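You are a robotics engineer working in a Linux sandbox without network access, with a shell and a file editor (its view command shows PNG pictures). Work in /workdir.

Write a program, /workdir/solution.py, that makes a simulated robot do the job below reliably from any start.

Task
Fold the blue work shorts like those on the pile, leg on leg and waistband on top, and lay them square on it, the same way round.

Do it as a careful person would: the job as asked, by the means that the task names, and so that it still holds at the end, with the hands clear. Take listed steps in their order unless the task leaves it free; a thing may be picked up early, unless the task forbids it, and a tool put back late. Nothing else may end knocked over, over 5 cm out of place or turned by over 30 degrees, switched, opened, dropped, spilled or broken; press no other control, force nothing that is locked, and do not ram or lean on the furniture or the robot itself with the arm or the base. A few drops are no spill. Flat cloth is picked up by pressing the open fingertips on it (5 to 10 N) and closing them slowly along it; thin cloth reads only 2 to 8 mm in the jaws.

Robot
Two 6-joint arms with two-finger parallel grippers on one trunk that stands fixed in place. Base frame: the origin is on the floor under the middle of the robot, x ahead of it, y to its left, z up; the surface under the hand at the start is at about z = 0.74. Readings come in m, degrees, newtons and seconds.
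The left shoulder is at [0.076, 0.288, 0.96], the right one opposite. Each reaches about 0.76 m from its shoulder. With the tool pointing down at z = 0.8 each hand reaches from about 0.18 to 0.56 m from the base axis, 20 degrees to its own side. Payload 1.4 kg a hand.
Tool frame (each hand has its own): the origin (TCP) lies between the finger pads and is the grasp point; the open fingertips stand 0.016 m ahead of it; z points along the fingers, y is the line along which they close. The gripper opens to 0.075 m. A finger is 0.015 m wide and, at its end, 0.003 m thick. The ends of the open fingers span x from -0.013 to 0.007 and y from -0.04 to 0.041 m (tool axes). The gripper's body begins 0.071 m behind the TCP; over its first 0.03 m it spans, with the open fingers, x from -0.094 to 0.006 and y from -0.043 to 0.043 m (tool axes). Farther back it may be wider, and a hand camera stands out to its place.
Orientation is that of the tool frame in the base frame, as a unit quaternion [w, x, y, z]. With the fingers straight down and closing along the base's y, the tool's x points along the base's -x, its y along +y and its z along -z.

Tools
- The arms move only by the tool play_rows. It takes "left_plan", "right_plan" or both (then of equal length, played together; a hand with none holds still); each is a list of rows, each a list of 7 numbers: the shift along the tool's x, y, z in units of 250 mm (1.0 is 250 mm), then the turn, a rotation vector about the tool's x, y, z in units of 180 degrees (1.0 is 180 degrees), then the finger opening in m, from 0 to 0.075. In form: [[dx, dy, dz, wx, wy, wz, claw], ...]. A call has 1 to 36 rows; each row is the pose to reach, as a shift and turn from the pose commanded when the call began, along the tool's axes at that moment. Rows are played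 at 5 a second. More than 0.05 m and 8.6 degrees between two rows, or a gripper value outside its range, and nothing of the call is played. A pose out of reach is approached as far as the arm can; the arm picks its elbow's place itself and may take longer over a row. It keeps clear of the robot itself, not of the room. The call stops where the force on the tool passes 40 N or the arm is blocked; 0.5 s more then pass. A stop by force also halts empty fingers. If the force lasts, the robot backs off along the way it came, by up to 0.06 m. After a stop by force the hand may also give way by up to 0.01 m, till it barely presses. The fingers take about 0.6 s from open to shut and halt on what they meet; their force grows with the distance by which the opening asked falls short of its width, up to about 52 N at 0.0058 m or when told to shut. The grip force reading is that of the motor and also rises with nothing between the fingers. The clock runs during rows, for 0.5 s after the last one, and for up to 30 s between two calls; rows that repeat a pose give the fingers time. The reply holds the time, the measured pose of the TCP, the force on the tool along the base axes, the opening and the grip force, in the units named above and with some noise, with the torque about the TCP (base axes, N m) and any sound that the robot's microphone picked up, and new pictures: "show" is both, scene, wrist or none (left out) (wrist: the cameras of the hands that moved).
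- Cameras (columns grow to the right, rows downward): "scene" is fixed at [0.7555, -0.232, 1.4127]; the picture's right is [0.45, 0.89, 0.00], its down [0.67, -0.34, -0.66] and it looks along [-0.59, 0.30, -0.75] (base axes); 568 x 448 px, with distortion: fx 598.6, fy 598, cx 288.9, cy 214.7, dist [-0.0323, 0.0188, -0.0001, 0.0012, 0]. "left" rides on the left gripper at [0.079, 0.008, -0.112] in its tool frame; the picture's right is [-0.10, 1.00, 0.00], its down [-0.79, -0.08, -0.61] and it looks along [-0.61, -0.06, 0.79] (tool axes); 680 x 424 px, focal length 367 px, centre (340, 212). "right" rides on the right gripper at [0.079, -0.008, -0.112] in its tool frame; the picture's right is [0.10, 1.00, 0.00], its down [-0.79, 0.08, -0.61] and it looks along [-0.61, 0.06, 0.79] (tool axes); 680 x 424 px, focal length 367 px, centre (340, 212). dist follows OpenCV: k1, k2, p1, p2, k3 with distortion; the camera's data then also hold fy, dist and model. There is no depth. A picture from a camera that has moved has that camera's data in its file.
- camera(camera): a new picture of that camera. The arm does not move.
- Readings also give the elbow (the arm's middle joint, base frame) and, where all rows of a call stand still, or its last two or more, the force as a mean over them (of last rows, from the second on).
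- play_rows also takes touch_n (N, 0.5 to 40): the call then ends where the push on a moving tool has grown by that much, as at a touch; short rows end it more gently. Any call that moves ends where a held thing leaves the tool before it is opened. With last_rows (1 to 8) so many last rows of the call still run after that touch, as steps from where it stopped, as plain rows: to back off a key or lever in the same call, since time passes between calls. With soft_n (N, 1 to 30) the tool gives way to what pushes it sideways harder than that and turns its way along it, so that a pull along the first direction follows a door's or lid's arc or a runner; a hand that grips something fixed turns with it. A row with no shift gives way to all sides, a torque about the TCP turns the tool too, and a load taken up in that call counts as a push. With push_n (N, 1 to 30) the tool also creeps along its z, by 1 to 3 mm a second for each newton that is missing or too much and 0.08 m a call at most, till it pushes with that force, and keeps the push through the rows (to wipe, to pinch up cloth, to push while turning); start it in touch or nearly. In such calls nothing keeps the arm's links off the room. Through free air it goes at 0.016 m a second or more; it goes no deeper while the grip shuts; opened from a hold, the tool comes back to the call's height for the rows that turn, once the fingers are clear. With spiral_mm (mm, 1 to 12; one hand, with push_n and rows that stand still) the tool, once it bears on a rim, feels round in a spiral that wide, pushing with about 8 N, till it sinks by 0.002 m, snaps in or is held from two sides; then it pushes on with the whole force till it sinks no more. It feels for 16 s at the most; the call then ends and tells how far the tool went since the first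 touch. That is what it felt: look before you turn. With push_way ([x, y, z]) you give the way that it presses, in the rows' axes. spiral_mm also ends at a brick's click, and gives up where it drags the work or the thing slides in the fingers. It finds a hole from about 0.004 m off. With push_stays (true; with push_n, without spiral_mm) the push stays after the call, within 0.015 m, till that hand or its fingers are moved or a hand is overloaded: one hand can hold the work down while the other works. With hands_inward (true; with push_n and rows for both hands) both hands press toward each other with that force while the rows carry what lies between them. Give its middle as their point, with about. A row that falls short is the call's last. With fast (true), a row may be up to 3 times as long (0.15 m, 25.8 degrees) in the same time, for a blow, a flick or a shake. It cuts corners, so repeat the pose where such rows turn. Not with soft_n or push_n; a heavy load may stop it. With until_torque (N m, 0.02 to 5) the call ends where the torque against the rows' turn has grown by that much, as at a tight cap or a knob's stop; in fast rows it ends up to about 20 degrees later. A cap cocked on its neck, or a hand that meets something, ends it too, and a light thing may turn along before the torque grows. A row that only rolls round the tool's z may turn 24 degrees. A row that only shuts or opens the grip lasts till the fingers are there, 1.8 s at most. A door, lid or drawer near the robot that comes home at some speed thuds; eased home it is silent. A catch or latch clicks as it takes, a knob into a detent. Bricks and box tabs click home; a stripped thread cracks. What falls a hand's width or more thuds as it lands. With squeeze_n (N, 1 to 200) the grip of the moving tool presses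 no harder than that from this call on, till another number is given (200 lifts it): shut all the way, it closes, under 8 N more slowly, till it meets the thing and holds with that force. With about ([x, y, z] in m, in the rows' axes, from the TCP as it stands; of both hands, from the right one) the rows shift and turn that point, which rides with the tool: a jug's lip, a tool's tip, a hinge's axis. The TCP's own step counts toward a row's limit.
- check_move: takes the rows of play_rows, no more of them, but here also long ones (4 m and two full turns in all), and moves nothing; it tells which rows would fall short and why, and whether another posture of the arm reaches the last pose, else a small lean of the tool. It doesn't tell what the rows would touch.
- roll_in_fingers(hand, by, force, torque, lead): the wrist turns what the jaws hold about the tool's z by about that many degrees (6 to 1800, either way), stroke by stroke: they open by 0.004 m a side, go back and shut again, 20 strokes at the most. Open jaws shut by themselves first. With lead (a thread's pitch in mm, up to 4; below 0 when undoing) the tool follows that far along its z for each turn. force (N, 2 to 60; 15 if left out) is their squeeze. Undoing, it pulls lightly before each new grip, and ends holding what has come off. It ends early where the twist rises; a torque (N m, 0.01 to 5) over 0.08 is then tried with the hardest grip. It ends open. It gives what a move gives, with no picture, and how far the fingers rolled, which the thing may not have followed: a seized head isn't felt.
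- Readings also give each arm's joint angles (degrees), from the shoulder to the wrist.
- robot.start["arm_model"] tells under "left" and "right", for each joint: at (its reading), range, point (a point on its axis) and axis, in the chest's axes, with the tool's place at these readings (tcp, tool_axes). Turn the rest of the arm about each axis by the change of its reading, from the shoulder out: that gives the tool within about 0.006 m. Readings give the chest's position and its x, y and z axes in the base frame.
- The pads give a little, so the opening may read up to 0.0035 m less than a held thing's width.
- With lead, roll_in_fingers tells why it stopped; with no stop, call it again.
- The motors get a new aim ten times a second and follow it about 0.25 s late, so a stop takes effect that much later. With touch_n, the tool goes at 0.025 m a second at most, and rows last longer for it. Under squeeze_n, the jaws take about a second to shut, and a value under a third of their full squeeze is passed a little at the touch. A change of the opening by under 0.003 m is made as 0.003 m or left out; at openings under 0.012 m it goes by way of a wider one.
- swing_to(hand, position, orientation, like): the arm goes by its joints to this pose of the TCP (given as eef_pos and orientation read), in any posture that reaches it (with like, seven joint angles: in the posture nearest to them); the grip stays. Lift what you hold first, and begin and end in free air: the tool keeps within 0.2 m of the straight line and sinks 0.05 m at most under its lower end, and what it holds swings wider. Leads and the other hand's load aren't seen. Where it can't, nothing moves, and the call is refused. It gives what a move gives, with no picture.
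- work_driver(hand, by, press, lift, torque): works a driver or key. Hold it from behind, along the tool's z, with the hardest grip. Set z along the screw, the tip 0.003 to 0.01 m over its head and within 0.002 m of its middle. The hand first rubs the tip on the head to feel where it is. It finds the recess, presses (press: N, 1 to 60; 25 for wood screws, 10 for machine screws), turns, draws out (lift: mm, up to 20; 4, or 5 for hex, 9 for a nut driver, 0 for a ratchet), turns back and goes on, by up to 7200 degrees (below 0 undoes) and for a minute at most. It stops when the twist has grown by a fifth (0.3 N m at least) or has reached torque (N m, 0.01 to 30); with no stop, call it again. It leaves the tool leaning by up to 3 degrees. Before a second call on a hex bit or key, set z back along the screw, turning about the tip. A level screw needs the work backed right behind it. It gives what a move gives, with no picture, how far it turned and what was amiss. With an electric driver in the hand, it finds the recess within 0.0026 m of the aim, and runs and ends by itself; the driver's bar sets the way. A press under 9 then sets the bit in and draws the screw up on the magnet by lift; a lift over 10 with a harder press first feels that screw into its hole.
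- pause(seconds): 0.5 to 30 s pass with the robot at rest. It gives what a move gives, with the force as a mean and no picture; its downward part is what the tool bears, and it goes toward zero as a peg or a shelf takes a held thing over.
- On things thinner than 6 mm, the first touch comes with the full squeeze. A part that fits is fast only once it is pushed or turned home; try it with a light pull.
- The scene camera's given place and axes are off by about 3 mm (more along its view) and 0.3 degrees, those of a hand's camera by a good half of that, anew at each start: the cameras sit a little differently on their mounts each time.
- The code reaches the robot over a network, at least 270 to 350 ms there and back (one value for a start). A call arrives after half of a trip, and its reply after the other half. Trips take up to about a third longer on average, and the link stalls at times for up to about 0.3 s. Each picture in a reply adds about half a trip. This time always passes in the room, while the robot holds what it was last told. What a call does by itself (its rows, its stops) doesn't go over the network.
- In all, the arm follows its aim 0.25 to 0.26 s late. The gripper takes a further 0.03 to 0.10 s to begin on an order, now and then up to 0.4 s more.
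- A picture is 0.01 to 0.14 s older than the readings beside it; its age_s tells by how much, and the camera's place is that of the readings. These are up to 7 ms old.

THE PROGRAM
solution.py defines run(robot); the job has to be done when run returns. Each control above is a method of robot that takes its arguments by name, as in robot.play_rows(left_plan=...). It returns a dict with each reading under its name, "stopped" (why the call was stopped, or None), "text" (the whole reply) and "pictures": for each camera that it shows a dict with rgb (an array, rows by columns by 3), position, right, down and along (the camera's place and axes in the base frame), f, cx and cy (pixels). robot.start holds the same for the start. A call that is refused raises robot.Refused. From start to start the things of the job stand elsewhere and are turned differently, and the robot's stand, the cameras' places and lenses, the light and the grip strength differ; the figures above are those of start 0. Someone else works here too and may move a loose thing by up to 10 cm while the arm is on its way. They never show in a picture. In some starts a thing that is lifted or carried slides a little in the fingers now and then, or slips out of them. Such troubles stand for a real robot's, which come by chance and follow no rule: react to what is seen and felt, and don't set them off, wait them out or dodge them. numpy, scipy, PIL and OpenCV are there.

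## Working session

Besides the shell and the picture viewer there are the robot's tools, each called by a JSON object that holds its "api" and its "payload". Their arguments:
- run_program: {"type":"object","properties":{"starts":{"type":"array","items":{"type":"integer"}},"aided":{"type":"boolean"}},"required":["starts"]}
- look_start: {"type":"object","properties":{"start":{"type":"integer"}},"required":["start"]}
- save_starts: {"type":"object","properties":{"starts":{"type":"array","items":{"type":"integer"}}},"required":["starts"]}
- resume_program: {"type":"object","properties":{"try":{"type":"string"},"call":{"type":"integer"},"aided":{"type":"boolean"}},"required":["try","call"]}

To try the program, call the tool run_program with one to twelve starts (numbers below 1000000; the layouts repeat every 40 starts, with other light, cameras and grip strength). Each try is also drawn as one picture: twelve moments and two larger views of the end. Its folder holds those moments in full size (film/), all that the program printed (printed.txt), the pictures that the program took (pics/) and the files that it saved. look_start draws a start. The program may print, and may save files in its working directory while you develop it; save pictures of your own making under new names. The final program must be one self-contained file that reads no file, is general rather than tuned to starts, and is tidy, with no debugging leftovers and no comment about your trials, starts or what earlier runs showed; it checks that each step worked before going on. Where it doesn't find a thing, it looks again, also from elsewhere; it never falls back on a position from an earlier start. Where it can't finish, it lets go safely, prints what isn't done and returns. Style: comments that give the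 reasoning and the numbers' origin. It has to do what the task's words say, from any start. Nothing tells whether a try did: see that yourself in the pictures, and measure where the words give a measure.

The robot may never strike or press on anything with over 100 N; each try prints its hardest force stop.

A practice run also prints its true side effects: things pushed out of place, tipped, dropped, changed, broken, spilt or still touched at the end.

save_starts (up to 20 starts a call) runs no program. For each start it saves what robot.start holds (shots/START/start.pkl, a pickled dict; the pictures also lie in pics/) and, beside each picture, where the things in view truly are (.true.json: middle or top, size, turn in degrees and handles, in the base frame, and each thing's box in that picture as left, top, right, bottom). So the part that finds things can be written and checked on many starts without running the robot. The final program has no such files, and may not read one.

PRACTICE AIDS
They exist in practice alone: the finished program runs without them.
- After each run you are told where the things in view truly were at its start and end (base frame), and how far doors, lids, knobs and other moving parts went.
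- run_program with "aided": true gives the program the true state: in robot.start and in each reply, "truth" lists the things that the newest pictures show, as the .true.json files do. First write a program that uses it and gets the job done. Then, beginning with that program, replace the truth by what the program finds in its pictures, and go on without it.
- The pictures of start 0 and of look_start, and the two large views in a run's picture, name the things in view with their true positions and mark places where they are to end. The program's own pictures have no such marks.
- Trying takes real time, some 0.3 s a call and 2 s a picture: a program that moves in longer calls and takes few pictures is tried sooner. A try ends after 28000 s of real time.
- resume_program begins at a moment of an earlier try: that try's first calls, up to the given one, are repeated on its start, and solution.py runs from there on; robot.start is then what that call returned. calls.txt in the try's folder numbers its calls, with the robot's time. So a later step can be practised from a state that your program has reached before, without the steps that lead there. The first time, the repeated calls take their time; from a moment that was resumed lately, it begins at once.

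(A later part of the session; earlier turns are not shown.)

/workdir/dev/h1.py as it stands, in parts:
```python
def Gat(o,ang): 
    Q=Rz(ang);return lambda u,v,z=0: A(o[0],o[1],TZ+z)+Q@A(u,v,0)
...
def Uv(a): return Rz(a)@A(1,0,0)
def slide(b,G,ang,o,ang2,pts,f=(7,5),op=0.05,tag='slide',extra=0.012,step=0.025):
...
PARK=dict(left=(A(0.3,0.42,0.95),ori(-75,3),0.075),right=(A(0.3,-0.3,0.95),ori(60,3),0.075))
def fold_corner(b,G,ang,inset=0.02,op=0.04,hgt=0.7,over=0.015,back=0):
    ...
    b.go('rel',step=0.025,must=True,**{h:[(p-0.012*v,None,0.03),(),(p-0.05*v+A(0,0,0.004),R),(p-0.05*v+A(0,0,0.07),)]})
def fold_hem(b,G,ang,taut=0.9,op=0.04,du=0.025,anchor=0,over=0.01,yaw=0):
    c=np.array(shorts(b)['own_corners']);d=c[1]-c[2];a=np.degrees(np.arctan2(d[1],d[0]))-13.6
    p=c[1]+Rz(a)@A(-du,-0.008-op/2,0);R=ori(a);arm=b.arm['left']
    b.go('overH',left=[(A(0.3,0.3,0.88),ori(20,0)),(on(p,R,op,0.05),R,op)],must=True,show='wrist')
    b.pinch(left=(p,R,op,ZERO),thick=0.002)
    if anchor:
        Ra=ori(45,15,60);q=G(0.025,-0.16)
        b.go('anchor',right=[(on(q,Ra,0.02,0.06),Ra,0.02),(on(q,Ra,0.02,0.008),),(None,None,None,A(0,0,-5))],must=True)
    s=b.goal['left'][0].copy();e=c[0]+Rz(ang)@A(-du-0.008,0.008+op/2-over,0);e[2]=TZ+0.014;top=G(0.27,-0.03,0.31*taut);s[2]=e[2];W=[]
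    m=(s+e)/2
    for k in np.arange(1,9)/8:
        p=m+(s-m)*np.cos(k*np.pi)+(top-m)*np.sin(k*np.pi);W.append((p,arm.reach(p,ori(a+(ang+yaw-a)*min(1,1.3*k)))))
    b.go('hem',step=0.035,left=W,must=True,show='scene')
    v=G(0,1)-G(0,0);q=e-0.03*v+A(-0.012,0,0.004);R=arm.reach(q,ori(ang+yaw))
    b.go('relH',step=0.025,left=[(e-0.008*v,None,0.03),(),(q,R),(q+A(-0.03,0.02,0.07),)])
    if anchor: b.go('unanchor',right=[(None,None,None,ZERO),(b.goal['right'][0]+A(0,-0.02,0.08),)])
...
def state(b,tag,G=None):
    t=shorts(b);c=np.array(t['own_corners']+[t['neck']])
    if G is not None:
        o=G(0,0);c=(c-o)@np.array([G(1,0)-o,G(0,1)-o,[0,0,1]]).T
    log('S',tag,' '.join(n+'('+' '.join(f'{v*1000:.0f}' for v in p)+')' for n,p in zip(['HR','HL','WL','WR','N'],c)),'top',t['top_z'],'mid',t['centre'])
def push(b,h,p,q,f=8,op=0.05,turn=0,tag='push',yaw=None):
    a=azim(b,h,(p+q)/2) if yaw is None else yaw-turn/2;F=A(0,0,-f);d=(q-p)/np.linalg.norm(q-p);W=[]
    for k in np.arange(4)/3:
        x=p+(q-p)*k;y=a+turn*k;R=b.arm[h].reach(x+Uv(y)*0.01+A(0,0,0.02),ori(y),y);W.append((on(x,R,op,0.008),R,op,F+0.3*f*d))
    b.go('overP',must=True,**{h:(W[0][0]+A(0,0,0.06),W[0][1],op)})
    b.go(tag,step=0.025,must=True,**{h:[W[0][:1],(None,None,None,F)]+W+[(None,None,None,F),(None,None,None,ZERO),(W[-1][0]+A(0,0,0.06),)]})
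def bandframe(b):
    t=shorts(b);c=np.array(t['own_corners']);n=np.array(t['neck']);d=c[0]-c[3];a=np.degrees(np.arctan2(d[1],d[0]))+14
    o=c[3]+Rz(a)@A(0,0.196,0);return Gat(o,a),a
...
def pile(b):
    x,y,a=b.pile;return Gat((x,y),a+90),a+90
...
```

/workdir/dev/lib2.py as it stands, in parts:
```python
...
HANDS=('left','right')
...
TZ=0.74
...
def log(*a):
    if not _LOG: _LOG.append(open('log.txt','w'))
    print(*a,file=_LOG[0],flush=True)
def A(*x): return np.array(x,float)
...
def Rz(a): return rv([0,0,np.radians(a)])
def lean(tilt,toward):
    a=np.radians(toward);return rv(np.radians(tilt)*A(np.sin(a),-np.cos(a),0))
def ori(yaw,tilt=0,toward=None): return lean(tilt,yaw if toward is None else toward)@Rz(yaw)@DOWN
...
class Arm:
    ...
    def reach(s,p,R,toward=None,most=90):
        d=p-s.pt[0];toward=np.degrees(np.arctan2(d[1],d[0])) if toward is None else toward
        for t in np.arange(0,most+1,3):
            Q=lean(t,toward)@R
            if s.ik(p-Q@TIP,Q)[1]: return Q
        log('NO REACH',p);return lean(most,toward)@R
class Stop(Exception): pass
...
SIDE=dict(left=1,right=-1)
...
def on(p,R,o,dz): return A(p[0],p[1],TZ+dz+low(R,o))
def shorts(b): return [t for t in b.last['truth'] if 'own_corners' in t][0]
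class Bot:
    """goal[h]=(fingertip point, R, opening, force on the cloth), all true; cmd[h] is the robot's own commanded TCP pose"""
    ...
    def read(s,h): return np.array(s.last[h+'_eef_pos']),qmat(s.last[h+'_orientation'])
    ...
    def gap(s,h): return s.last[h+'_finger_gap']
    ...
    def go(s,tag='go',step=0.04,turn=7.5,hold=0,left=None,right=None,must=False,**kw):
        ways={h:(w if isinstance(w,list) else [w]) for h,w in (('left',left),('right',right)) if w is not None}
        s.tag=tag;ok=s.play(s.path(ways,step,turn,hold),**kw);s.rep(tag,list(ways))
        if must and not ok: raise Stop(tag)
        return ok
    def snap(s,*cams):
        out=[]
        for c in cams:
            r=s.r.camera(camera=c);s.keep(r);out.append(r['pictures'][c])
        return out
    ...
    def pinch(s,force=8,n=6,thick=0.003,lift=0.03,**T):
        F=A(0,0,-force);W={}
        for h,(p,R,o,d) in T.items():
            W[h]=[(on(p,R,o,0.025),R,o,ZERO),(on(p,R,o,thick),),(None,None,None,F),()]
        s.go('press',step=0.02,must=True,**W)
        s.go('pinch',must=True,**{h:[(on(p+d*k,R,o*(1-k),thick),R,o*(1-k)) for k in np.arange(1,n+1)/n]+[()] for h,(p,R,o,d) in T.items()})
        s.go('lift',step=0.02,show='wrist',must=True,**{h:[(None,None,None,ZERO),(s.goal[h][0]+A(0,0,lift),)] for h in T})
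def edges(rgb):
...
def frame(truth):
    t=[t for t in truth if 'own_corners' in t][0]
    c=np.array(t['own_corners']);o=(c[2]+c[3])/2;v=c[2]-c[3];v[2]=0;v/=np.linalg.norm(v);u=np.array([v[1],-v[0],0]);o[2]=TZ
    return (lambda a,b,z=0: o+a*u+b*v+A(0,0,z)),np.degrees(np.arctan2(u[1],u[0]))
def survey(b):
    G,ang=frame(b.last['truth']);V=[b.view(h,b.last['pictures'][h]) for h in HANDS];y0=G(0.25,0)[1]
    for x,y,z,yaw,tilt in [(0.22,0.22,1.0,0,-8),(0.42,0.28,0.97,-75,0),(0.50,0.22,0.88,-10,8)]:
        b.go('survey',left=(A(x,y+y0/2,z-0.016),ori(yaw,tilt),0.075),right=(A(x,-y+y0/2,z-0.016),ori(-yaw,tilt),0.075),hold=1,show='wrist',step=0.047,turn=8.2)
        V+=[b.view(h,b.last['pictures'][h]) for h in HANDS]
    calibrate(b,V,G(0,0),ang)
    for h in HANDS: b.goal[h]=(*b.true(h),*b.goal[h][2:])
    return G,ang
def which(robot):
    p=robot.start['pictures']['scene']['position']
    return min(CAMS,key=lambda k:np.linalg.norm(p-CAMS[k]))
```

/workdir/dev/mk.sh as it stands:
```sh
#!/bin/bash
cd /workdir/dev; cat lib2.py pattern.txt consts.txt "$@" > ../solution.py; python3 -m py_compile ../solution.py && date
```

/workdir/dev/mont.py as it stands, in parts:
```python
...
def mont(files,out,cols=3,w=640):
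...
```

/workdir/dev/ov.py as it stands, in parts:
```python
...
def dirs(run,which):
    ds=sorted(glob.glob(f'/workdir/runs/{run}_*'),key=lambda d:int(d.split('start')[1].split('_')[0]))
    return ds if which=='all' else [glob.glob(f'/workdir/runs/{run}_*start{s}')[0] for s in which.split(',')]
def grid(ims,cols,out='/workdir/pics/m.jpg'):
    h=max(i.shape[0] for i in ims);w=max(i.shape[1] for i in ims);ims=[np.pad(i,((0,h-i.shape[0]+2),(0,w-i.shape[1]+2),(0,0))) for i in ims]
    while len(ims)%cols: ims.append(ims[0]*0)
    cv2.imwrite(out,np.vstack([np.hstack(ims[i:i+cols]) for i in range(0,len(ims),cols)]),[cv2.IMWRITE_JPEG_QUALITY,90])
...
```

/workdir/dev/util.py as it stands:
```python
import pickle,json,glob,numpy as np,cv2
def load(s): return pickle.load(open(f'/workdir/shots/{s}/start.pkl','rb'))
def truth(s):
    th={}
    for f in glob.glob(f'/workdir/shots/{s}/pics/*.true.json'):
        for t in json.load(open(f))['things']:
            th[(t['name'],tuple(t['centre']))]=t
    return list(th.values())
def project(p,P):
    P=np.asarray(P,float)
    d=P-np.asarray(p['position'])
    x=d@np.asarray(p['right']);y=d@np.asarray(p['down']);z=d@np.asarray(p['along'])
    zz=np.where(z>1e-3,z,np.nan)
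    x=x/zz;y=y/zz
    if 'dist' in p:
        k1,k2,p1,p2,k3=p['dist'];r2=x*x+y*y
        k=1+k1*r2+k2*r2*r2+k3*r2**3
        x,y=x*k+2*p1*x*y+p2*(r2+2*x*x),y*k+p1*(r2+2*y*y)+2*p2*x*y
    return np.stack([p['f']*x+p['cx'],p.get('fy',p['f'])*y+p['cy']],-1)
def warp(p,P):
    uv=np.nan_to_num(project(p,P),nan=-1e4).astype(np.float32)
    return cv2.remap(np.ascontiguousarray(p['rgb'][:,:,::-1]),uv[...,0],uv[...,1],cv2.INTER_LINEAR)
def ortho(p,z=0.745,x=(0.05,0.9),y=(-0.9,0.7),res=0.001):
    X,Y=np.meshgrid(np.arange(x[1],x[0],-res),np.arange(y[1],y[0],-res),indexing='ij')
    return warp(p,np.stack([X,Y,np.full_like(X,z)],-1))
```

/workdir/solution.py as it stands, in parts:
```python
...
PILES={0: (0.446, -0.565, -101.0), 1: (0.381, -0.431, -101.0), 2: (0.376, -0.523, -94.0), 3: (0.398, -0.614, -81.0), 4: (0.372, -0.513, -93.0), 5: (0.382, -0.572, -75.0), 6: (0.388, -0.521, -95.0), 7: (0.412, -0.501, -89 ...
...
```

{"api": "run_program", "payload": {"starts": [0,3,5,6,7,11,13,2], "aided": true}}

```text
start 0: the program ran to its end; ended at 108 s after 36 calls; force stops 0; side effects: none; picture: runs/011_start0/film.png
truly, at the start (base frame, m): blue work shorts middle [0.476, -0.05, 0.743], its own corners (two of the hem, then the upper outer ends) [[0.735, -0.35, 0.746], [0.691, 0.283, 0.746], [0.221, 0.131, 0.747], [0.249, -0.261, 0.751]], the middle of its top edge [0.235, -0.067, 0.742], 100% lying open; folded blue shorts middle [0.446, -0.565, 0.764], turned -101.0 degrees; folded blue shorts middle [0.431, -0.554, 0.748], turned -104.0 degrees
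truly, at the end (base frame, m): blue work shorts middle [0.435, -0.488, 0.787], its own corners (two of the hem, then the upper outer ends) [[0.508, -0.404, 0.768], [0.504, -0.528, 0.774], [0.551, -0.518, 0.774], [0.568, -0.578, 0.794]], the middle of its top edge [0.575, -0.397, 0.776], 26% lying open; folded blue shorts middle [0.446, -0.565, 0.764], turned -101.0 degrees; folded blue shorts middle [0.431, -0.554, 0.748], turned -104.0 degrees

start 3: the program ran to its end; ended at 123 s after 35 calls; force stops 0; side effects: none; picture: runs/011_start3/film.png
truly, at the start (base frame, m): blue work shorts middle [0.426, -0.1, 0.743], its own corners (two of the hem, then the upper outer ends) [[0.685, -0.4, 0.746], [0.641, 0.233, 0.746], [0.171, 0.081, 0.747], [0.199, -0.311, 0.751]], the middle of its top edge [0.185, -0.117, 0.742], 100% lying open; folded blue shorts middle [0.398, -0.614, 0.764], turned -81.0 degrees; folded blue shorts middle [0.381, -0.613, 0.748], turned -84.0 degrees
truly, at the end (base frame, m): blue work shorts middle [0.647, -0.184, 0.751], its own corners (two of the hem, then the upper outer ends) [[0.827, -0.188, 0.744], [0.774, -0.261, 0.767], [0.776, -0.119, 0.788], [0.568, -0.251, 0.767]], the middle of its top edge [0.651, -0.08, 0.768], 29% lying open; folded blue shorts middle [0.398, -0.614, 0.764], turned -81.0 degrees; folded blue shorts middle [0.381, -0.613, 0.748], turned -84.0 degrees

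start 5: the program ran to its end; ended at 113 s after 35 calls; force stops 0; side effects: work shorts is still touched; picture: runs/011_start5/film.png
truly, at the start (base frame, m): blue work shorts middle [0.426, -0.05, 0.743], its own corners (two of the hem, then the upper outer ends) [[0.685, -0.35, 0.746], [0.641, 0.283, 0.746], [0.171, 0.131, 0.747], [0.199, -0.261, 0.751]], the middle of its top edge [0.185, -0.067, 0.742], 100% lying open; folded blue shorts middle [0.382, -0.572, 0.764], turned -75.0 degrees; folded blue shorts middle [0.363, -0.568, 0.748], turned -77.0 degrees
truly, at the end (base frame, m): blue work shorts middle [0.493, -0.304, 0.763], its own corners (two of the hem, then the upper outer ends) [[0.597, -0.427, 0.745], [0.582, -0.406, 0.775], [0.645, -0.357, 0.741], [0.63, -0.367, 0.765]], the middle of its top edge [0.632, -0.186, 0.768], 26% lying open; folded blue shorts middle [0.382, -0.572, 0.764], turned -75.0 degrees; folded blue shorts middle [0.363, -0.568, 0.748], turned -77.0 degrees

start 6: the program ran to its end; ended at 67 s after 21 calls; force stops 0; side effects: none; picture: runs/011_start6/film.png
truly, at the start (base frame, m): blue work shorts middle [0.426, 0.0, 0.743], its own corners (two of the hem, then the upper outer ends) [[0.685, -0.3, 0.746], [0.641, 0.333, 0.746], [0.171, 0.181, 0.747], [0.199, -0.211, 0.751]], the middle of its top edge [0.185, -0.017, 0.742], 100% lying open; folded blue shorts middle [0.388, -0.521, 0.764], turned -95.0 degrees; folded blue shorts middle [0.369, -0.514, 0.748], turned -98.0 degrees
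truly, at the end (base frame, m): blue work shorts middle [0.478, 0.037, 0.746], its own corners (two of the hem, then the upper outer ends) [[0.719, -0.13, 0.743], [0.708, -0.079, 0.761], [0.257, -0.021, 0.772], [0.238, -0.025, 0.749]], the middle of its top edge [0.239, 0.165, 0.751], 50% lying open; folded blue shorts middle [0.369, -0.514, 0.748], turned -98.0 degrees; folded blue shorts middle [0.388, -0.521, 0.764], turned -95.0 degrees

start 7: the program ran to its end; ended at 42 s after 14 calls; force stops 0; side effects: work shorts is still touched; picture: runs/011_start7/film.png
truly, at the start (base frame, m): blue work shorts middle [0.426, 0.0, 0.743], its own corners (two of the hem, then the upper outer ends) [[0.685, -0.3, 0.746], [0.641, 0.333, 0.746], [0.171, 0.181, 0.747], [0.199, -0.211, 0.751]], the middle of its top edge [0.185, -0.017, 0.742], 100% lying open; folded blue shorts middle [0.412, -0.501, 0.764], turned -89.0 degrees; folded blue shorts middle [0.392, -0.504, 0.748], turned -91.0 degrees
truly, at the end (base frame, m): blue work shorts middle [0.397, 0.106, 0.746], its own corners (two of the hem, then the upper outer ends) [[0.665, -0.132, 0.744], [0.372, 0.4, 0.745], [0.217, -0.027, 0.774], [0.212, -0.032, 0.748]], the middle of its top edge [0.189, 0.151, 0.755], 70% lying open; folded blue shorts middle [0.412, -0.501, 0.764], turned -89.0 degrees; folded blue shorts middle [0.392, -0.504, 0.748], turned -91.0 degrees

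start 11: the program ran to its end; ended at 64 s after 21 calls; force stops 0; side effects: none; picture: runs/011_start11/film.png
truly, at the start (base frame, m): blue work shorts middle [0.426, 0.05, 0.743], its own corners (two of the hem, then the upper outer ends) [[0.685, -0.25, 0.746], [0.641, 0.383, 0.746], [0.171, 0.231, 0.747], [0.199, -0.161, 0.751]], the middle of its top edge [0.185, 0.033, 0.742], 100% lying open; folded blue shorts middle [0.333, -0.494, 0.764], turned -89.0 degrees; folded blue shorts middle [0.313, -0.497, 0.748], turned -92.0 degrees
truly, at the end (base frame, m): blue work shorts middle [0.469, 0.038, 0.746], its own corners (two of the hem, then the upper outer ends) [[0.711, -0.132, 0.742], [0.7, -0.091, 0.756], [0.238, -0.017, 0.773], [0.234, -0.022, 0.747]], the middle of its top edge [0.23, 0.166, 0.754], 49% lying open; folded blue shorts middle [0.313, -0.497, 0.748], turned -92.0 degrees

start 13: the program ran to its end; ended at 110 s after 36 calls; force stops 0; side effects: none; picture: runs/011_start13/film.png
truly, at the start (base frame, m): blue work shorts middle [0.426, 0.0, 0.743], its own corners (two of the hem, then the upper outer ends) [[0.685, -0.3, 0.746], [0.641, 0.333, 0.746], [0.171, 0.181, 0.747], [0.199, -0.211, 0.751]], the middle of its top edge [0.185, -0.017, 0.742], 100% lying open; folded blue shorts middle [0.4, -0.506, 0.764], turned -89.0 degrees; folded blue shorts middle [0.38, -0.509, 0.748], turned -92.0 degrees
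truly, at the end (base frame, m): blue work shorts middle [0.403, -0.44, 0.788], its own corners (two of the hem, then the upper outer ends) [[0.507, -0.355, 0.773], [0.466, -0.377, 0.773], [0.52, -0.4, 0.79], [0.401, -0.562, 0.787]], the middle of its top edge [0.517, -0.424, 0.795], 26% lying open; folded blue shorts middle [0.4, -0.506, 0.764], turned -89.0 degrees

start 2: the program ran to its end; ended at 42 s after 14 calls; force stops 0; side effects: work shorts is still touched; picture: runs/011_start2/film.png
truly, at the start (base frame, m): blue work shorts middle [0.426, 0.0, 0.743], its own corners (two of the hem, then the upper outer ends) [[0.685, -0.3, 0.746], [0.641, 0.333, 0.746], [0.171, 0.181, 0.747], [0.199, -0.211, 0.751]], the middle of its top edge [0.185, -0.017, 0.742], 100% lying open; folded blue shorts middle [0.376, -0.523, 0.764], turned -94.0 degrees; folded blue shorts middle [0.356, -0.518, 0.748], turned -97.0 degrees
truly, at the end (base frame, m): blue work shorts middle [0.396, 0.11, 0.745], its own corners (two of the hem, then the upper outer ends) [[0.666, -0.132, 0.744], [0.36, 0.419, 0.748], [0.218, -0.014, 0.772], [0.208, -0.035, 0.749]], the middle of its top edge [0.186, 0.154, 0.746], 72% lying open; folded blue shorts middle [0.376, -0.523, 0.764], turned -94.0 degrees; folded blue shorts middle [0.356, -0.518, 0.748], turned -97.0 degrees
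```

```bash
cd /workdir/runs; for s in 0 3 5 6 7 11 13 2; do echo "== $s"; grep -E "^S |STOP|stopped|NO REACH" 011_start$s/log.txt | sed 's/ mid .*//' | cut -c1-200; grep "\] lift" 011_start$s/log.txt | grep -o " g[0-9.]*" | tr -d '\n'; echo; done; cd ../dev; python3 mont.py 011 0,3,5,13 5 340 f2a_s f2b_s packet_s drag1_s end_s
```

```text
== 0
S slid HR(486 -303 4) HL(452 319 2) WL(-2 169 5) WR(24 -221 10) N(8 -27 2) top 0.757
S W HR(455 -308 4) HL(186 246 3) WL(-7 -179 36) WR(-11 -192 8) N(-11 -5 12) top 0.776
S H HR(464 -324 2) HL(456 -335 31) WL(4 -197 32) WR(-8 -191 8) N(2 -6 16) top 0.772
S pushed HR(496 -320 2) HL(488 -335 28) WL(40 -193 32) WR(27 -187 8) N(38 -2 16) top 0.772
S up HR(282 -273 2) HL(271 -288 27) WL(-89 -175 191) WR(-83 -165 159) N(-101 -62 192) top 0.965
S packet HR(282 -273 2) HL(272 -293 19) WL(354 -213 4) WR(340 -201 32) N(372 -30 22) top 0.776
STOP  ['right hand out of reach, approached as far as the arm can: row 6 (row 6: joint 4 at its end (1 is at the shoulder); short by 0.01 m and 0.0 degrees)']
STOP  ['right hand out of reach, approached as far as the arm can: row 2 (row 2: joint 4 at its end (1 is at the shoulder); short by 0.029 m and 2.0 degrees)']
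S end HR(30 170 28) HL(50 47 34) WL(94 66 34) WR(122 11 54) N(95 190 36) top 0.818
 g7.4 g3.6 g8.4 g7.0
== 3
S slid HR(432 -360 5) HL(441 325 2) WL(4 159 5) WR(49 -232 10) N(18 -40 2) top 0.786
S W HR(368 -367 4) HL(220 246 3) WL(-7 -172 34) WR(-10 -192 8) N(-19 -2 11) top 0.781
S H HR(388 -391 2) HL(374 -374 36) WL(-12 -172 32) WR(-28 -182 8) N(5 8 11) top 0.785
S pushed HR(465 -312 2) HL(447 -304 35) WL(20 -180 32) WR(6 -191 8) N(4 0 10) top 0.781
S up HR(406 -264 4) HL(318 -266 36) WL(-63 -178 203) WR(-79 -223 7) N(-69 -88 118) top 0.952
S packet HR(409 -266 4) HL(321 -284 28) WL(419 -181 49) WR(179 -136 36) N(353 -70 27) top 0.796
S slide2 HR(490 354 3) HL(427 289 26) WL(453 428 48) WR(227 332 25) N(336 486 27) top 0.795
NO REACH [ 0.472 -0.464  0.815]
NO REACH [ 0.431 -0.544  0.815]
STOP  ['right hand out of reach, approached as far as the arm can: row 12 (row 12: joint 4 at its end (1 is at the shoulder); short by 0.013 m and 5.0 degrees)']
stopped drag1
 g7.6 g6.5 g7.8 g0.0
== 5
S slid HR(483 -309 3) HL(459 302 2) WL(-13 169 5) WR(19 -224 10) N(2 -29 2) top 0.757
S W HR(456 -320 3) HL(218 246 3) WL(-8 -170 34) WR(-11 -193 8) N(-11 -2 9) top 0.774
S H HR(468 -346 2) HL(453 -343 34) WL(12 -192 32) WR(-2 -196 8) N(13 -8 15) top 0.774
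S pushed HR(497 -322 2) HL(483 -321 33) WL(38 -184 32) WR(24 -189 8) N(33 -0 14) top 0.773
S up HR(272 -275 2) HL(255 -275 33) WL(-86 -173 205) WR(-78 -175 168) N(-88 -39 164) top 0.962
S packet HR(272 -275 2) HL(256 -283 28) WL(347 -205 3) WR(331 -208 27) N(359 -30 28) top 0.774
S slide2 HR(318 218 2) HL(304 207 26) WL(394 291 2) WR(378 287 27) N(402 467 26) top 0.774
NO REACH [ 0.44  -0.415  0.815]
NO REACH [ 0.408 -0.499  0.815]
STOP  ['right hand out of reach, approached as far as the arm can: row 12 (row 12: joint 4 at its end (1 is at the shoulder); short by 0.014 m and 8.0 degrees)']
stopped drag1
 g6.6 g3.5 g8.6 g11.7
== 6
S slid HR(478 -315 5) HL(452 323 2) WL(2 176 5) WR(19 -215 10) N(9 -21 2) top 0.757
S W HR(454 -316 5) HL(200 252 3) WL(-3 -176 34) WR(-10 -191 8) N(-9 -2 10) top 0.774
S H HR(467 -338 4) HL(461 -285 21) WL(15 -189 32) WR(-4 -192 8) N(13 -2 11) top 0.783
S pushed HR(498 -320 3) HL(490 -269 21) WL(43 -184 32) WR(24 -187 9) N(36 2 11) top 0.773
STOP  ['left hand out of reach, approached as far as the arm can: row 5 (row 5: the arm would meet the other arm; short by 0.019 m and 5.0 degrees)', 'right hand out of reach, approached as far as the
stopped over2
 g8.2 g2.1
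== 7
S slid HR(455 -343 5) HL(449 329 2) WL(3 180 5) WR(23 -212 10) N(8 -19 2) top 0.774
S W HR(427 -347 4) HL(187 238 3) WL(-4 -191 33) WR(-11 -192 7) N(-11 -9 16) top 0.773
STOP stopped in row 5 (left hand): the held thing left the tool; the commanded pose is now the  []
stopped pinch
 g4.8
== 11
S slid HR(474 -327 5) HL(472 297 2) WL(3 187 5) WR(8 -205 10) N(5 -10 2) top 0.757
S W HR(463 -324 4) HL(190 237 3) WL(-8 -183 33) WR(-9 -192 7) N(-7 -5 14) top 0.773
S H HR(469 -335 2) HL(460 -293 16) WL(2 -190 33) WR(-3 -194 7) N(5 -6 14) top 0.78
S pushed HR(502 -320 2) HL(492 -279 16) WL(33 -187 33) WR(29 -192 7) N(32 -4 14) top 0.776
STOP  ['left hand out of reach, approached as far as the arm can: row 5 (row 5: the arm would meet the other arm; short by 0.022 m and 5.0 degrees)', 'right hand out of reach, approached as far as the
stopped over2
 g6.0 g2.1
== 13
S slid HR(476 -317 5) HL(461 311 2) WL(-8 172 5) WR(16 -219 10) N(2 -24 2) top 0.757
S W HR(452 -322 4) HL(201 229 2) WL(-7 -185 34) WR(-11 -196 8) N(-14 -9 14) top 0.774
S H HR(472 -348 2) HL(457 -336 33) WL(14 -193 34) WR(2 -199 8) N(20 -12 16) top 0.774
S pushed HR(493 -322 2) HL(479 -314 33) WL(32 -183 34) WR(20 -190 8) N(32 -2 15) top 0.774
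S up HR(391 -280 4) HL(336 -284 33) WL(-56 -151 155) WR(-97 -217 9) N(-72 -113 138) top 0.955
S packet HR(395 -284 3) HL(340 -294 29) WL(369 -183 29) WR(175 -241 19) N(354 -160 24) top 0.821
STOP  ['right hand out of reach, approached as far as the arm can: row 4 (row 4: joint 4 at its end (1 is at the shoulder); short by 0.036 m and 2.0 degrees)']
S end HR(110 149 33) HL(68 128 33) WL(122 104 50) WR(0 -56 47) N(118 80 55) top 0.828
 g6.1 g3.6 g3.0 g8.0
== 2
S slid HR(456 -341 5) HL(449 328 2) WL(3 181 5) WR(20 -211 10) N(7 -17 2) top 0.769
S W HR(432 -345 4) HL(193 248 3) WL(-0 -181 31) WR(-12 -196 8) N(-12 -6 8) top 0.771
STOP stopped in row 5 (left hand): the held thing left the tool; the commanded pose is now the  []
stopped pinch
 g7.2
```

View /workdir/pics/m.jpg

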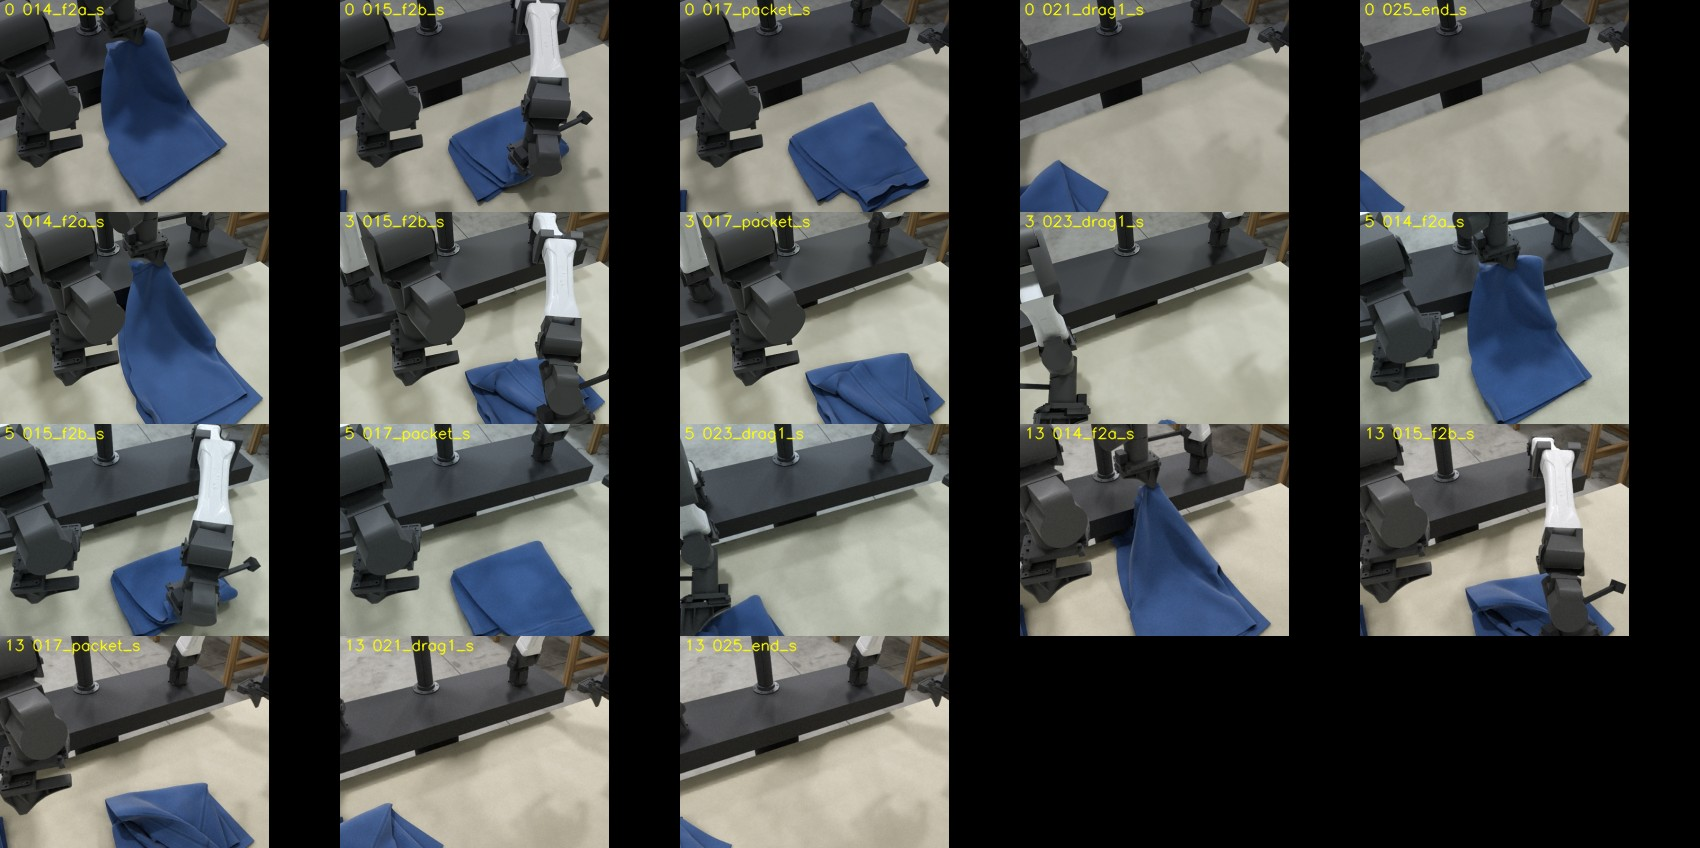

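```bash
cd /workdir/dev; python3 - <<'E'
import glob,mont
fs=[]
d='/workdir/runs/011_start0'
for t in ('f2b_l','packet_r','packet_l','lift_r','drag1_r','drag2_r','end_r'): fs+=sorted(glob.glob(d+f'/s???_{t}.pkl'))[-1:]
d='/workdir/runs/011_start5'
for t in ('f2b_l','packet_r','over3_r','lift_r','drag1_r'): fs+=sorted(glob.glob(d+f'/s???_{t}.pkl'))[-1:]
print(len(fs));mont.mont(fs,'/workdir/pics/m.jpg',4,420)
E
```

```text
12
```

View /workdir/pics/m.jpg

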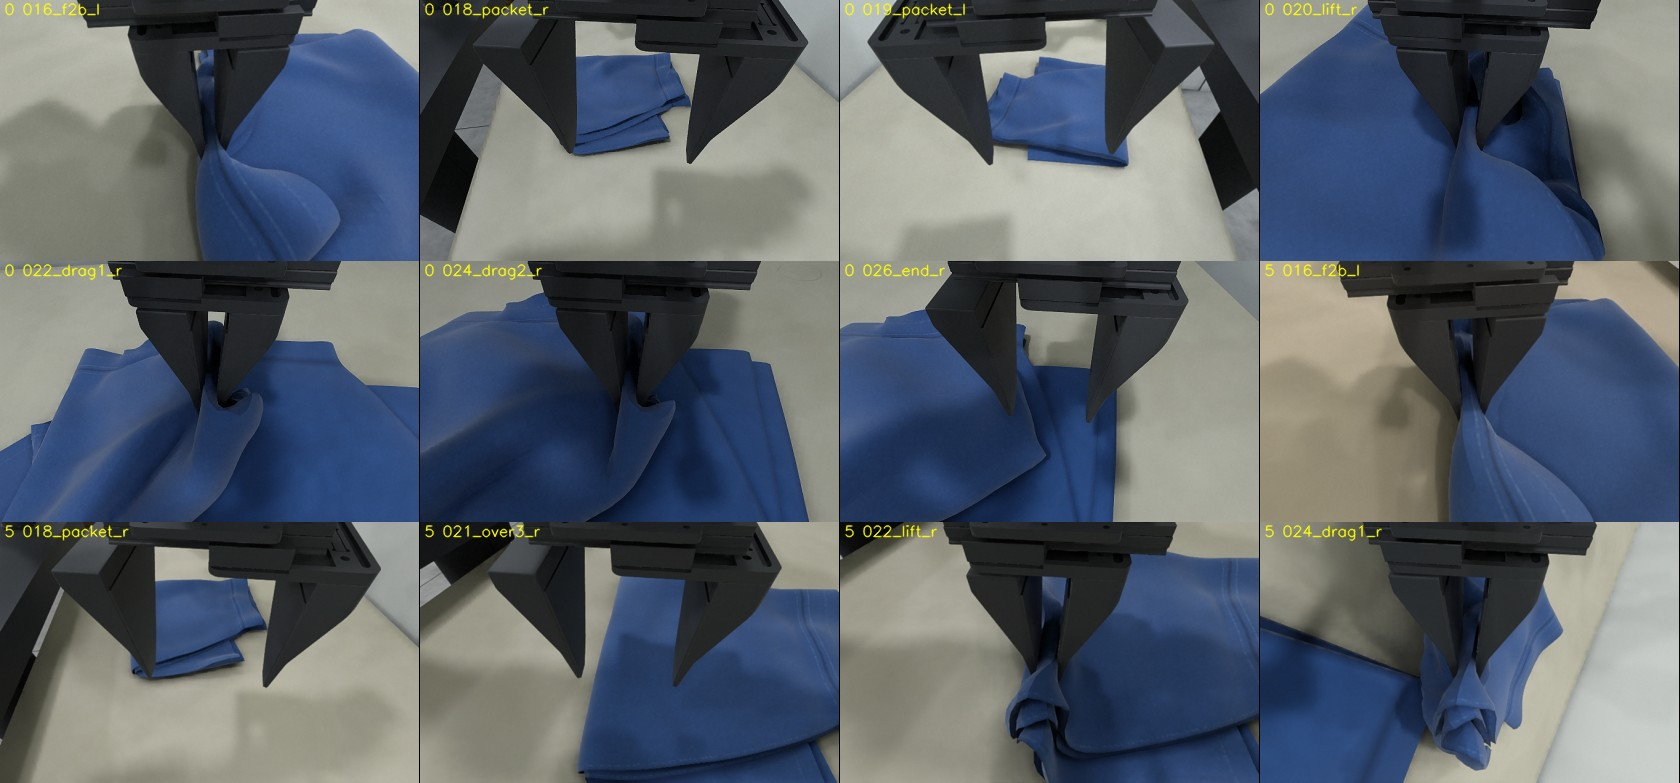

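```bash
cd /workdir/dev; cat > vis.py <<'E'
CELL=0.003
GX,GY=np.meshgrid(np.arange(0.06,0.93,CELL),np.arange(-0.9,0.8,CELL),indexing='ij')
def classes(pic):
    if 'cls' not in pic:
        im=cv2.GaussianBlur(pic['rgb'].astype(np.float32),(0,0),0.8)
        t=(im[...,2]-im[...,0])/(im[...,2]+im[...,0]+8)
        bare=(t<0.04)&(im[...,0]>75)
        dark=((t<0.17)&~bare&(im.max(2)<110)).astype(np.uint8)
        dark=cv2.dilate(cv2.morphologyEx(dark,cv2.MORPH_OPEN,np.ones((5,5))),np.ones((7,7)))>0
        pic['cls']=np.where(dark,0,np.where(t>0.13,1,np.where(bare,2,0))).astype(np.uint8)
    return pic['cls']
def project(pic,P):
    d=(P-pic['position'])@np.array([pic['right'],pic['down'],pic['along']]).T
    xy=d[...,:2]/np.maximum(d[...,2:],0.02)
    if 'dist' in pic:
        r2=np.minimum((xy**2).sum(-1,keepdims=True),1);xy=xy*(1+pic['dist'][0]*r2+pic['dist'][1]*r2**2)
    uv=xy*A(pic['f'],pic.get('fy',pic['f']))+A(pic['cx'],pic['cy'])
    return np.where(d[...,2:]>0.02,uv,-9).astype(np.float32)
def hull(pics,z=0.006):
    P=np.stack([GX,GY,np.full_like(GX,TZ+z)],-1);cloth=np.zeros(GX.shape,bool);bare=cloth.copy()
    for p in pics:
        uv=project(p,P);c=cv2.remap(classes(p),uv[...,0],uv[...,1],cv2.INTER_NEAREST)
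        cloth|=c==1;bare|=c==2
    return cloth&~bare,bare
def piece(mask,near):
    m=cv2.morphologyEx(mask.astype(np.uint8),cv2.MORPH_OPEN,np.ones((3,3)))
    n,lab,st,cen=cv2.connectedComponentsWithStats(m);best=None
    for i in range(1,n):
        if st[i,4]*CELL**2<0.01: continue
        k=lab==i;P=np.c_[GX[k],GY[k]];d=np.linalg.norm(P.mean(0)-near[:2])
        if best is None or d<best[0]: best=(d,P)
    return None if best is None else best[1]
def box(P,ang,span=25):
    H=cv2.convexHull(P.astype(np.float32))[:,0];best=None
    for a in ang+np.arange(-span,span+0.1,0.5):
        U=H@Rz(a)[:2,:2];s=np.ptp(U,axis=0)
        if best is None or s.prod()<best[0]: best=(s.prod(),a,U.min(0),s)
    _,a,lo,s=best;return Rz(a)[:2,:2]@lo,a,s
E
cat > hv.py <<'E'
import sys,glob,pickle,cv2,numpy as np
exec(open('lib2.py').read());exec(open('pattern.txt').read());exec(open('vis.py').read())
from ov import dirs,grid
def load(d,tag): return [pickle.load(open(f,'rb'))['true'] for f in sorted(glob.glob(f'{d}/s???_{tag}_[lr].pkl'))]
def draw(m,b,x=(0.1,0.9),y=(-0.3,0.4)):
    im=np.zeros(m.shape+(3,),np.uint8);im[m]=(200,90,30);im[b]=(200,220,220);return im
if __name__=='__main__':
    ims=[]
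    for d in dirs(sys.argv[1],sys.argv[2]):
        for tag in sys.argv[3:]:
            m,b=hull(load(d,tag));im=draw(m,b);ims.append(im[::-1,::-1][:,60:430].copy())
            P=piece(m,A(0.45,0));print(d[-3:],tag,box(P,4))
    grid(ims,4)
E
python3 hv.py 011 0,5,13,3 half packet
```

```text
rt0 half (array([ 0.353, -0.141]), np.float64(2.0), array([0.359, 0.308]))
rt0 packet (array([ 0.312, -0.111]), np.float64(0.0), array([0.291, 0.309]))
rt5 half (array([ 0.349, -0.117]), np.float64(-1.0), array([0.307, 0.289]))
rt5 packet (array([ 0.354, -0.12 ]), np.float64(0.0), array([0.24, 0.3 ]))
t13 half (array([ 0.357, -0.135]), np.float64(0.0), array([0.345, 0.294]))
t13 packet (array([ 0.35 , -0.122]), np.float64(-4.5), array([0.285, 0.3  ]))
rt3 half (array([ 0.362, -0.158]), np.float64(1.5), array([0.306, 0.311]))
rt3 packet (array([ 0.361, -0.128]), np.float64(-6.0), array([0.285, 0.291]))
```

View /workdir/pics/m.jpg

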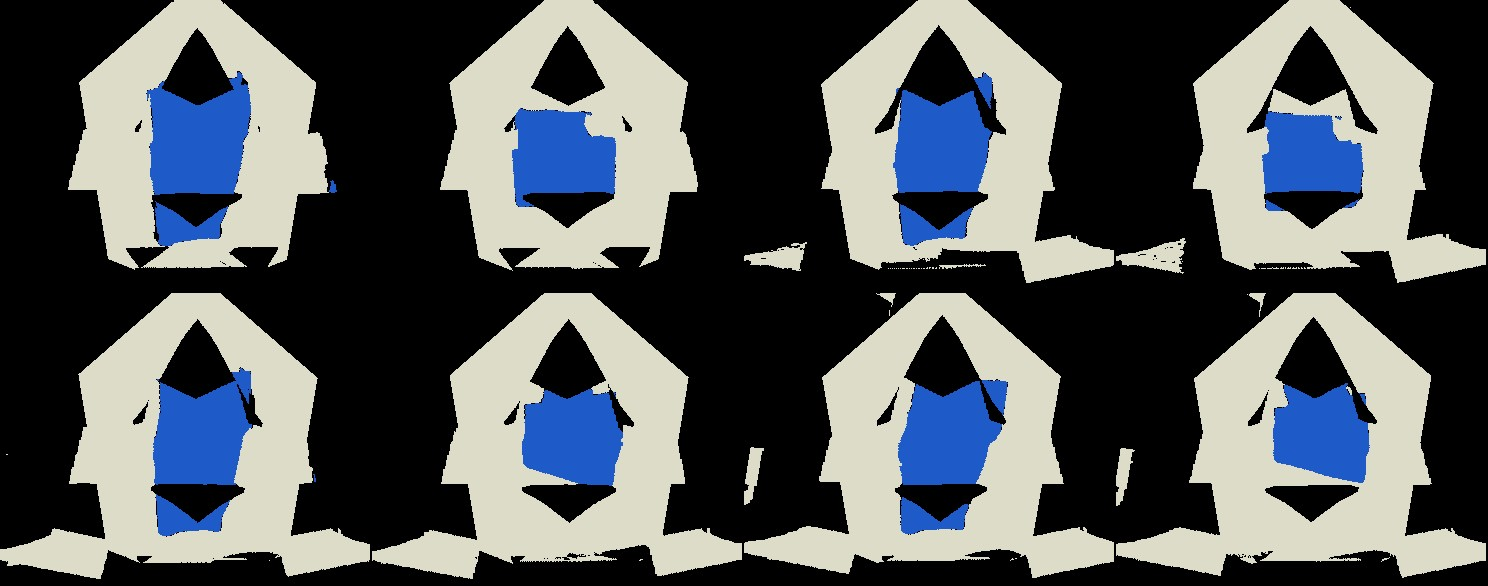

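```bash
cd /workdir/dev; python3 - <<'E'
s=open('lib2.py').read()
old=s[s.index("        s.go('pinch',must=True"):s.index("        s.go('lift'")]
new='''        for _ in range(3):
            k0=min(max(0,1-s.gap(h)/T[h][2]) for h in T);K=[k for k in np.arange(1,n+1)/n if k>k0+0.05 or k==1]
            if s.go('pinch',**{h:[(on(p+d*k,R,o*(1-k),thick),R,o*(1-k),F) for k in K]+[()] for h,(p,R,o,d) in T.items()}): break
        else: raise Stop('pinch')
'''
open('lib2.py','w').write(s.replace(old,new))
E
cat > h2.py <<'E'
def look(b,tag,c,half=0.19):
    W={}
    for h,s in SIDE.items():
        p=A(c[0]-0.05,c[1]+s*half,0.955);W[h]=(p,b.arm[h].reach(p,ori(-78*s)),0.0)
    b.go(tag,show='both',step=0.047,turn=8.2,hold=1,**W)
    return [b.last['pictures'][h]['true'] for h in HANDS]
def look1(b,tag,c,poses,z=0.955):
    V=[]
    for d,yaw in poses:
        p=A(c[0],c[1],z)-d*Uv(yaw);b.go(tag,show='wrist',step=0.047,turn=8.2,hold=1,right=(p,b.arm['right'].reach(p,ori(yaw)),0.0));V.append(b.last['pictures']['right']['true'])
    return V
def packet(b,V,near,ang):
    P=piece(hull(V,0.01)[0],near);o,a,s=box(P,ang,12);U=(P-o)@Rz(a)[:2,:2];c=U[np.argmin(U.sum(1))]
    v0=U[(U[:,0]>0.015)&(U[:,0]<0.05),1].min()
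    log('packet',o,a,s,'corner',v0);return Gat(o,a),a,s,v0
def track(b,h,L,toward=None): return [(p,b.arm[h].reach(p,R,toward))+tuple(r) for p,R,*r in L]
def fold2(b,G,ang,op=0.065,force=16,near=0.006,back=0.19,hgt=0.2,v=-0.12,more=0.0,side=0.14):
    u=Uv(ang);s0=near+op;p=G(near+op/2,v);R=ori(ang-90)
    b.go('over2',must=True,left=(on(p,R,op,0.07),R,op),right=PARK['right'])
    b.pinch(force=force,n=8,thick=0.006,lift=0.04,left=(p,R,op,u*op/2))
    ub=(back-G(0,v)[0])/u[0];v2=v+side*(0.14-ub)
    W=lambda L: track(b,'left',[(G(a,w,z),lean(t,ang)@R) for a,w,z,t in L],ang)
    b.go('f2a',step=0.03,must=True,hold=1,left=W([(s0+0.02,v,hgt*0.7,0),(min(s0,ub+0.05),(v+v2)/2,hgt,0),(ub,v2,hgt,0)]));state(b,'up',G)
    uh=(np.array(shorts(b)['own_corners'][0])-G(0,0))@u;ut=uh+0.068-s0+more;log('uh-ub',uh-ub)
    b.go('f2b',step=0.03,must=True,left=W([(ut-0.2,v2,hgt*0.97,0),(ut-0.1,v2,hgt*0.8,-5),(ut-0.03,v2,hgt*0.45,-10),(ut,v2,0.03,-15)]))
    w=W([(ut+0.01,v2,0.028,-10),(ut+s0+0.01,v2,0.024,0),(ut+s0+0.01,v2,0.09,0)])
    b.go('rel2',step=0.02,left=[(*w[0],0.035),(),w[1],w[2]])
    return G(uh-0.06,v2-0.04)
def drag_side(b,K,ang,size,v0,op=0.055,force=14,lift=0.11,ug=0.11,inner=0.045):
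    P,ap=pile(b);v=Uv(ang+90);T=lambda L:track(b,'right',L)
    p=K(ug,0.012+inner-op/2);R=b.arm['right'].reach(p+A(0,0,0.03),ori(ang),ang);R=lean(8,ang+90)@R
    b.go('over3',must=True,right=(on(p,R,op,0.08),R,op),show='wrist')
    b.pinch(force=force,n=8,thick=0.002,lift=0.03,right=(p,R,op,v*op/2))
    ue=-0.127+ug;ve=-0.135+0.012+inner;R=ori(ap)
    b.go('drag1',step=0.03,must=True,show='both',right=T([(P(ue,0.27,lift*0.8),R),(P(ue,0.17,lift+0.01),R),(P(ue,0.1,lift),R)]))
    b.go('drag2',step=0.03,must=True,show='both',right=T([(P(ue,0.05,0.07),R),(P(ue,ve,0.05),R)]))
    b.go('rel3',step=0.02,right=T([(P(ue,ve-0.01,0.05),R,0.035),(P(ue,ve-0.011,0.05),R),(P(ue,ve-op,0.05),R),(P(ue,ve-op,0.12),R)]))
def drag_corner(b,K,ang,size,v0,op=0.06,force=12,head=54,lift=0.075,diag=0,ins=0.025):
    P,ap=pile(b);d=Uv(ap+head);K2=Gat(P(-0.13,-0.138)+0.4*d,ap);T=lambda L:track(b,'right',L)
    push(b,'right',K(0.08,0.13),K2(0.08,0.13),f=10,op=0.07,turn=ap-ang,tag='slide2');state(b,'slide2',P)
    K,ang,size,v0=packet(b,look1(b,'slid2',K2(0.1,0.13),[(0.17,ap+70),(0.17,ap)]),K2(0.13,0.15),ap)
    a=ang+diag;w=Uv(a);c=K(0.005,v0+ins*(diag==0)+0.005);p=c+w*(op/2+0.008*(diag>0));R=b.arm['right'].reach(p+A(0,0,0.03),ori(a-90 if diag else a-80),a-90 if diag==0 else None) if diag==0 else b.arm['right'].reach(p+A(0,0,0.03),ori(a-90),a-90)
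    b.go('over3',must=True,right=(on(p,R,op,0.08),R,op),show='wrist')
    b.pinch(force=force,n=8,thick=0.012,lift=0.03,right=(p,R,op,w*op/2))
    g=Rz(-ang)@(p+w*op/2-K(0,0));e=P(-0.13+g[0],-0.138+g[1]);s=b.goal['right'][0];R=ori(ap+diag-90+10*(diag==0))
    b.go('drag1',step=0.03,must=True,show='both',right=T([(s-0.02*d+A(0,0,0.035),R),(e+0.27*d+A(0,0,lift),R),(e+0.18*d+A(0,0,lift),R)]))
    b.go('drag2',step=0.03,must=True,show='both',right=T([(e+A(0,0,0.052),R)]))
    u=Uv(ap+diag);b.go('rel3',step=0.02,right=T([(e-0.01*u+A(0,0,0.052),R,0.035),(e-0.011*u+A(0,0,0.052),R),(e-0.05*u+A(0,0,0.06),R),(e-0.05*u+A(0,0,0.13),R)]))
def hang(b,K,ang,size,v0,op=0.065,force=14,vg=0.16):
    P,ap=pile(b);u=Uv(ang);T=lambda L:track(b,'right',L)
    p=K(0.003+op/2,vg);R=b.arm['right'].reach(p+A(0,0,0.03),ori(ang+90),ang+90)
    b.go('over3',must=True,right=(on(p,R,op,0.08),R,op),left=PARK['left'],show='wrist')
    b.pinch(force=force,n=8,thick=0.012,lift=0.03,right=(p,R,op,u*op/2))
    v=-0.138+vg;z=0.032;R=ori(ap+70)
    b.go('drag1',step=0.035,must=True,show='both',hold=3,right=T([(K(0.12,vg,0.15),ori(ang+85)),(K(0.16,vg-0.05,0.27),ori(ang+80)),(P(0.13,v+0.15,z+0.255),R),(P(0.13,v,z+0.25),R)]))
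    b.go('drag2',step=0.025,must=True,show='both',right=T([(P(0.11,v,z+0.2),R),(P(0.05,v,z+0.15),R),(P(-0.09,v,z+0.03),ori(ap+55))]))
    R=ori(ap+50);b.go('rel3',step=0.02,right=T([(P(-0.1,v,z+0.025),R,0.035),(P(-0.101,v,z+0.025),R),(P(-0.135,v,z+0.035),R),(P(-0.135,v,z+0.11),R)]))
def final(b):
    P,ap=pile(b);look1(b,'end',P(0,0),[(0.17,ap+70),(0.17,ap),(0.17,ap-80)],0.97);b.snap('scene');state(b,'end',P)
E
cat > e9.py <<'E'
def run(robot):
    k=which(robot);b=Bot(robot);G,ang=survey(b);b.pile=PILES[k]
    H,F,T,K={0:(dict(op=0.055),dict(),drag_side,dict()),3:(dict(op=0.05),dict(back=0.27),drag_corner,dict()),5:(dict(op=0.06),dict(),drag_corner,dict(diag=50)),
      6:(dict(op=0.05,force=8),dict(more=0.06),hang,dict()),7:(dict(op=0.04),dict(back=0.27,more=0.06),hang,dict(op=0.055)),11:(dict(op=0.055,force=8),dict(v=-0.135,side=0.08),drag_corner,dict(diag=50,lift=0.06,op=0.05)),
      13:(dict(op=0.05,force=16),dict(v=-0.11,side=0.17,op=0.075),drag_corner,dict(lift=0.06,op=0.05)),2:(dict(op=0.055,du=0.035),dict(back=0.32),drag_side,dict(inner=0.035,op=0.05,lift=0.09))}[k]
    try:
        slide(b,G,ang,(0.19,0.185),ang-3,[(0.22,0.2),(0.23,-0.13)],(9,8));state(b,'slid',Gat((0.185,0.175),ang));G,ang=frame(b.last['truth'])
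        fold_corner(b,G,ang,back=0.012);state(b,'W',G);fold_hem(b,G,ang,taut=0.52,**H);state(b,'H',G)
        look(b,'half',G(0.26,-0.14));G,ang=bandframe(b)
        push(b,'left',G(0.3,-0.14),G(0.3,-0.14)+Uv(ang)*max(0.01,0.255-G(0,-0.1)[0]));state(b,'pushed',G);G,ang=bandframe(b)
        c=fold2(b,G,ang,**F);V=look(b,'packet',c);state(b,'packet',G)
        T(b,*packet(b,V,c,ang),**K);final(b)
    except Stop as e: log('stopped',e)
E
sed -i 's/def fold_hem(b,G,ang,taut=0.9,op=0.04,du=0.025,anchor=0,over=0.01,yaw=0)/def fold_hem(b,G,ang,taut=0.9,op=0.04,du=0.025,anchor=0,over=0.0,yaw=0,force=12)/; s/b.pinch(left=(p,R,op,ZERO),thick=0.002)/b.pinch(left=(p,R,op,ZERO),thick=0.002,force=force,n=8)/; s/p=c\[1\]+Rz(a)@A(-du,-0.008-op\/2,0)/p=c[1]+Rz(a)@A(-du,-0.004-op\/2,0)/; s/A(-du-0.008,0.008+op\/2-over,0)/A(-du-0.008,op-0.012-over,0)/' h1.py; ./mk.sh piles.txt vis.py h1.py h2.py e9.py; grep -n "e=c\[0\]" h1.py | cut -c1-150
```

```text
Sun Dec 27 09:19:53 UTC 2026
37:    s=b.goal['left'][0].copy();e=c[0]+Rz(ang)@A(-du-0.008,op-0.012-over,0);e[2]=TZ+0.014;top=G(0.27,-0.03,0.31*taut);s[2]=e[2];W=[]
```

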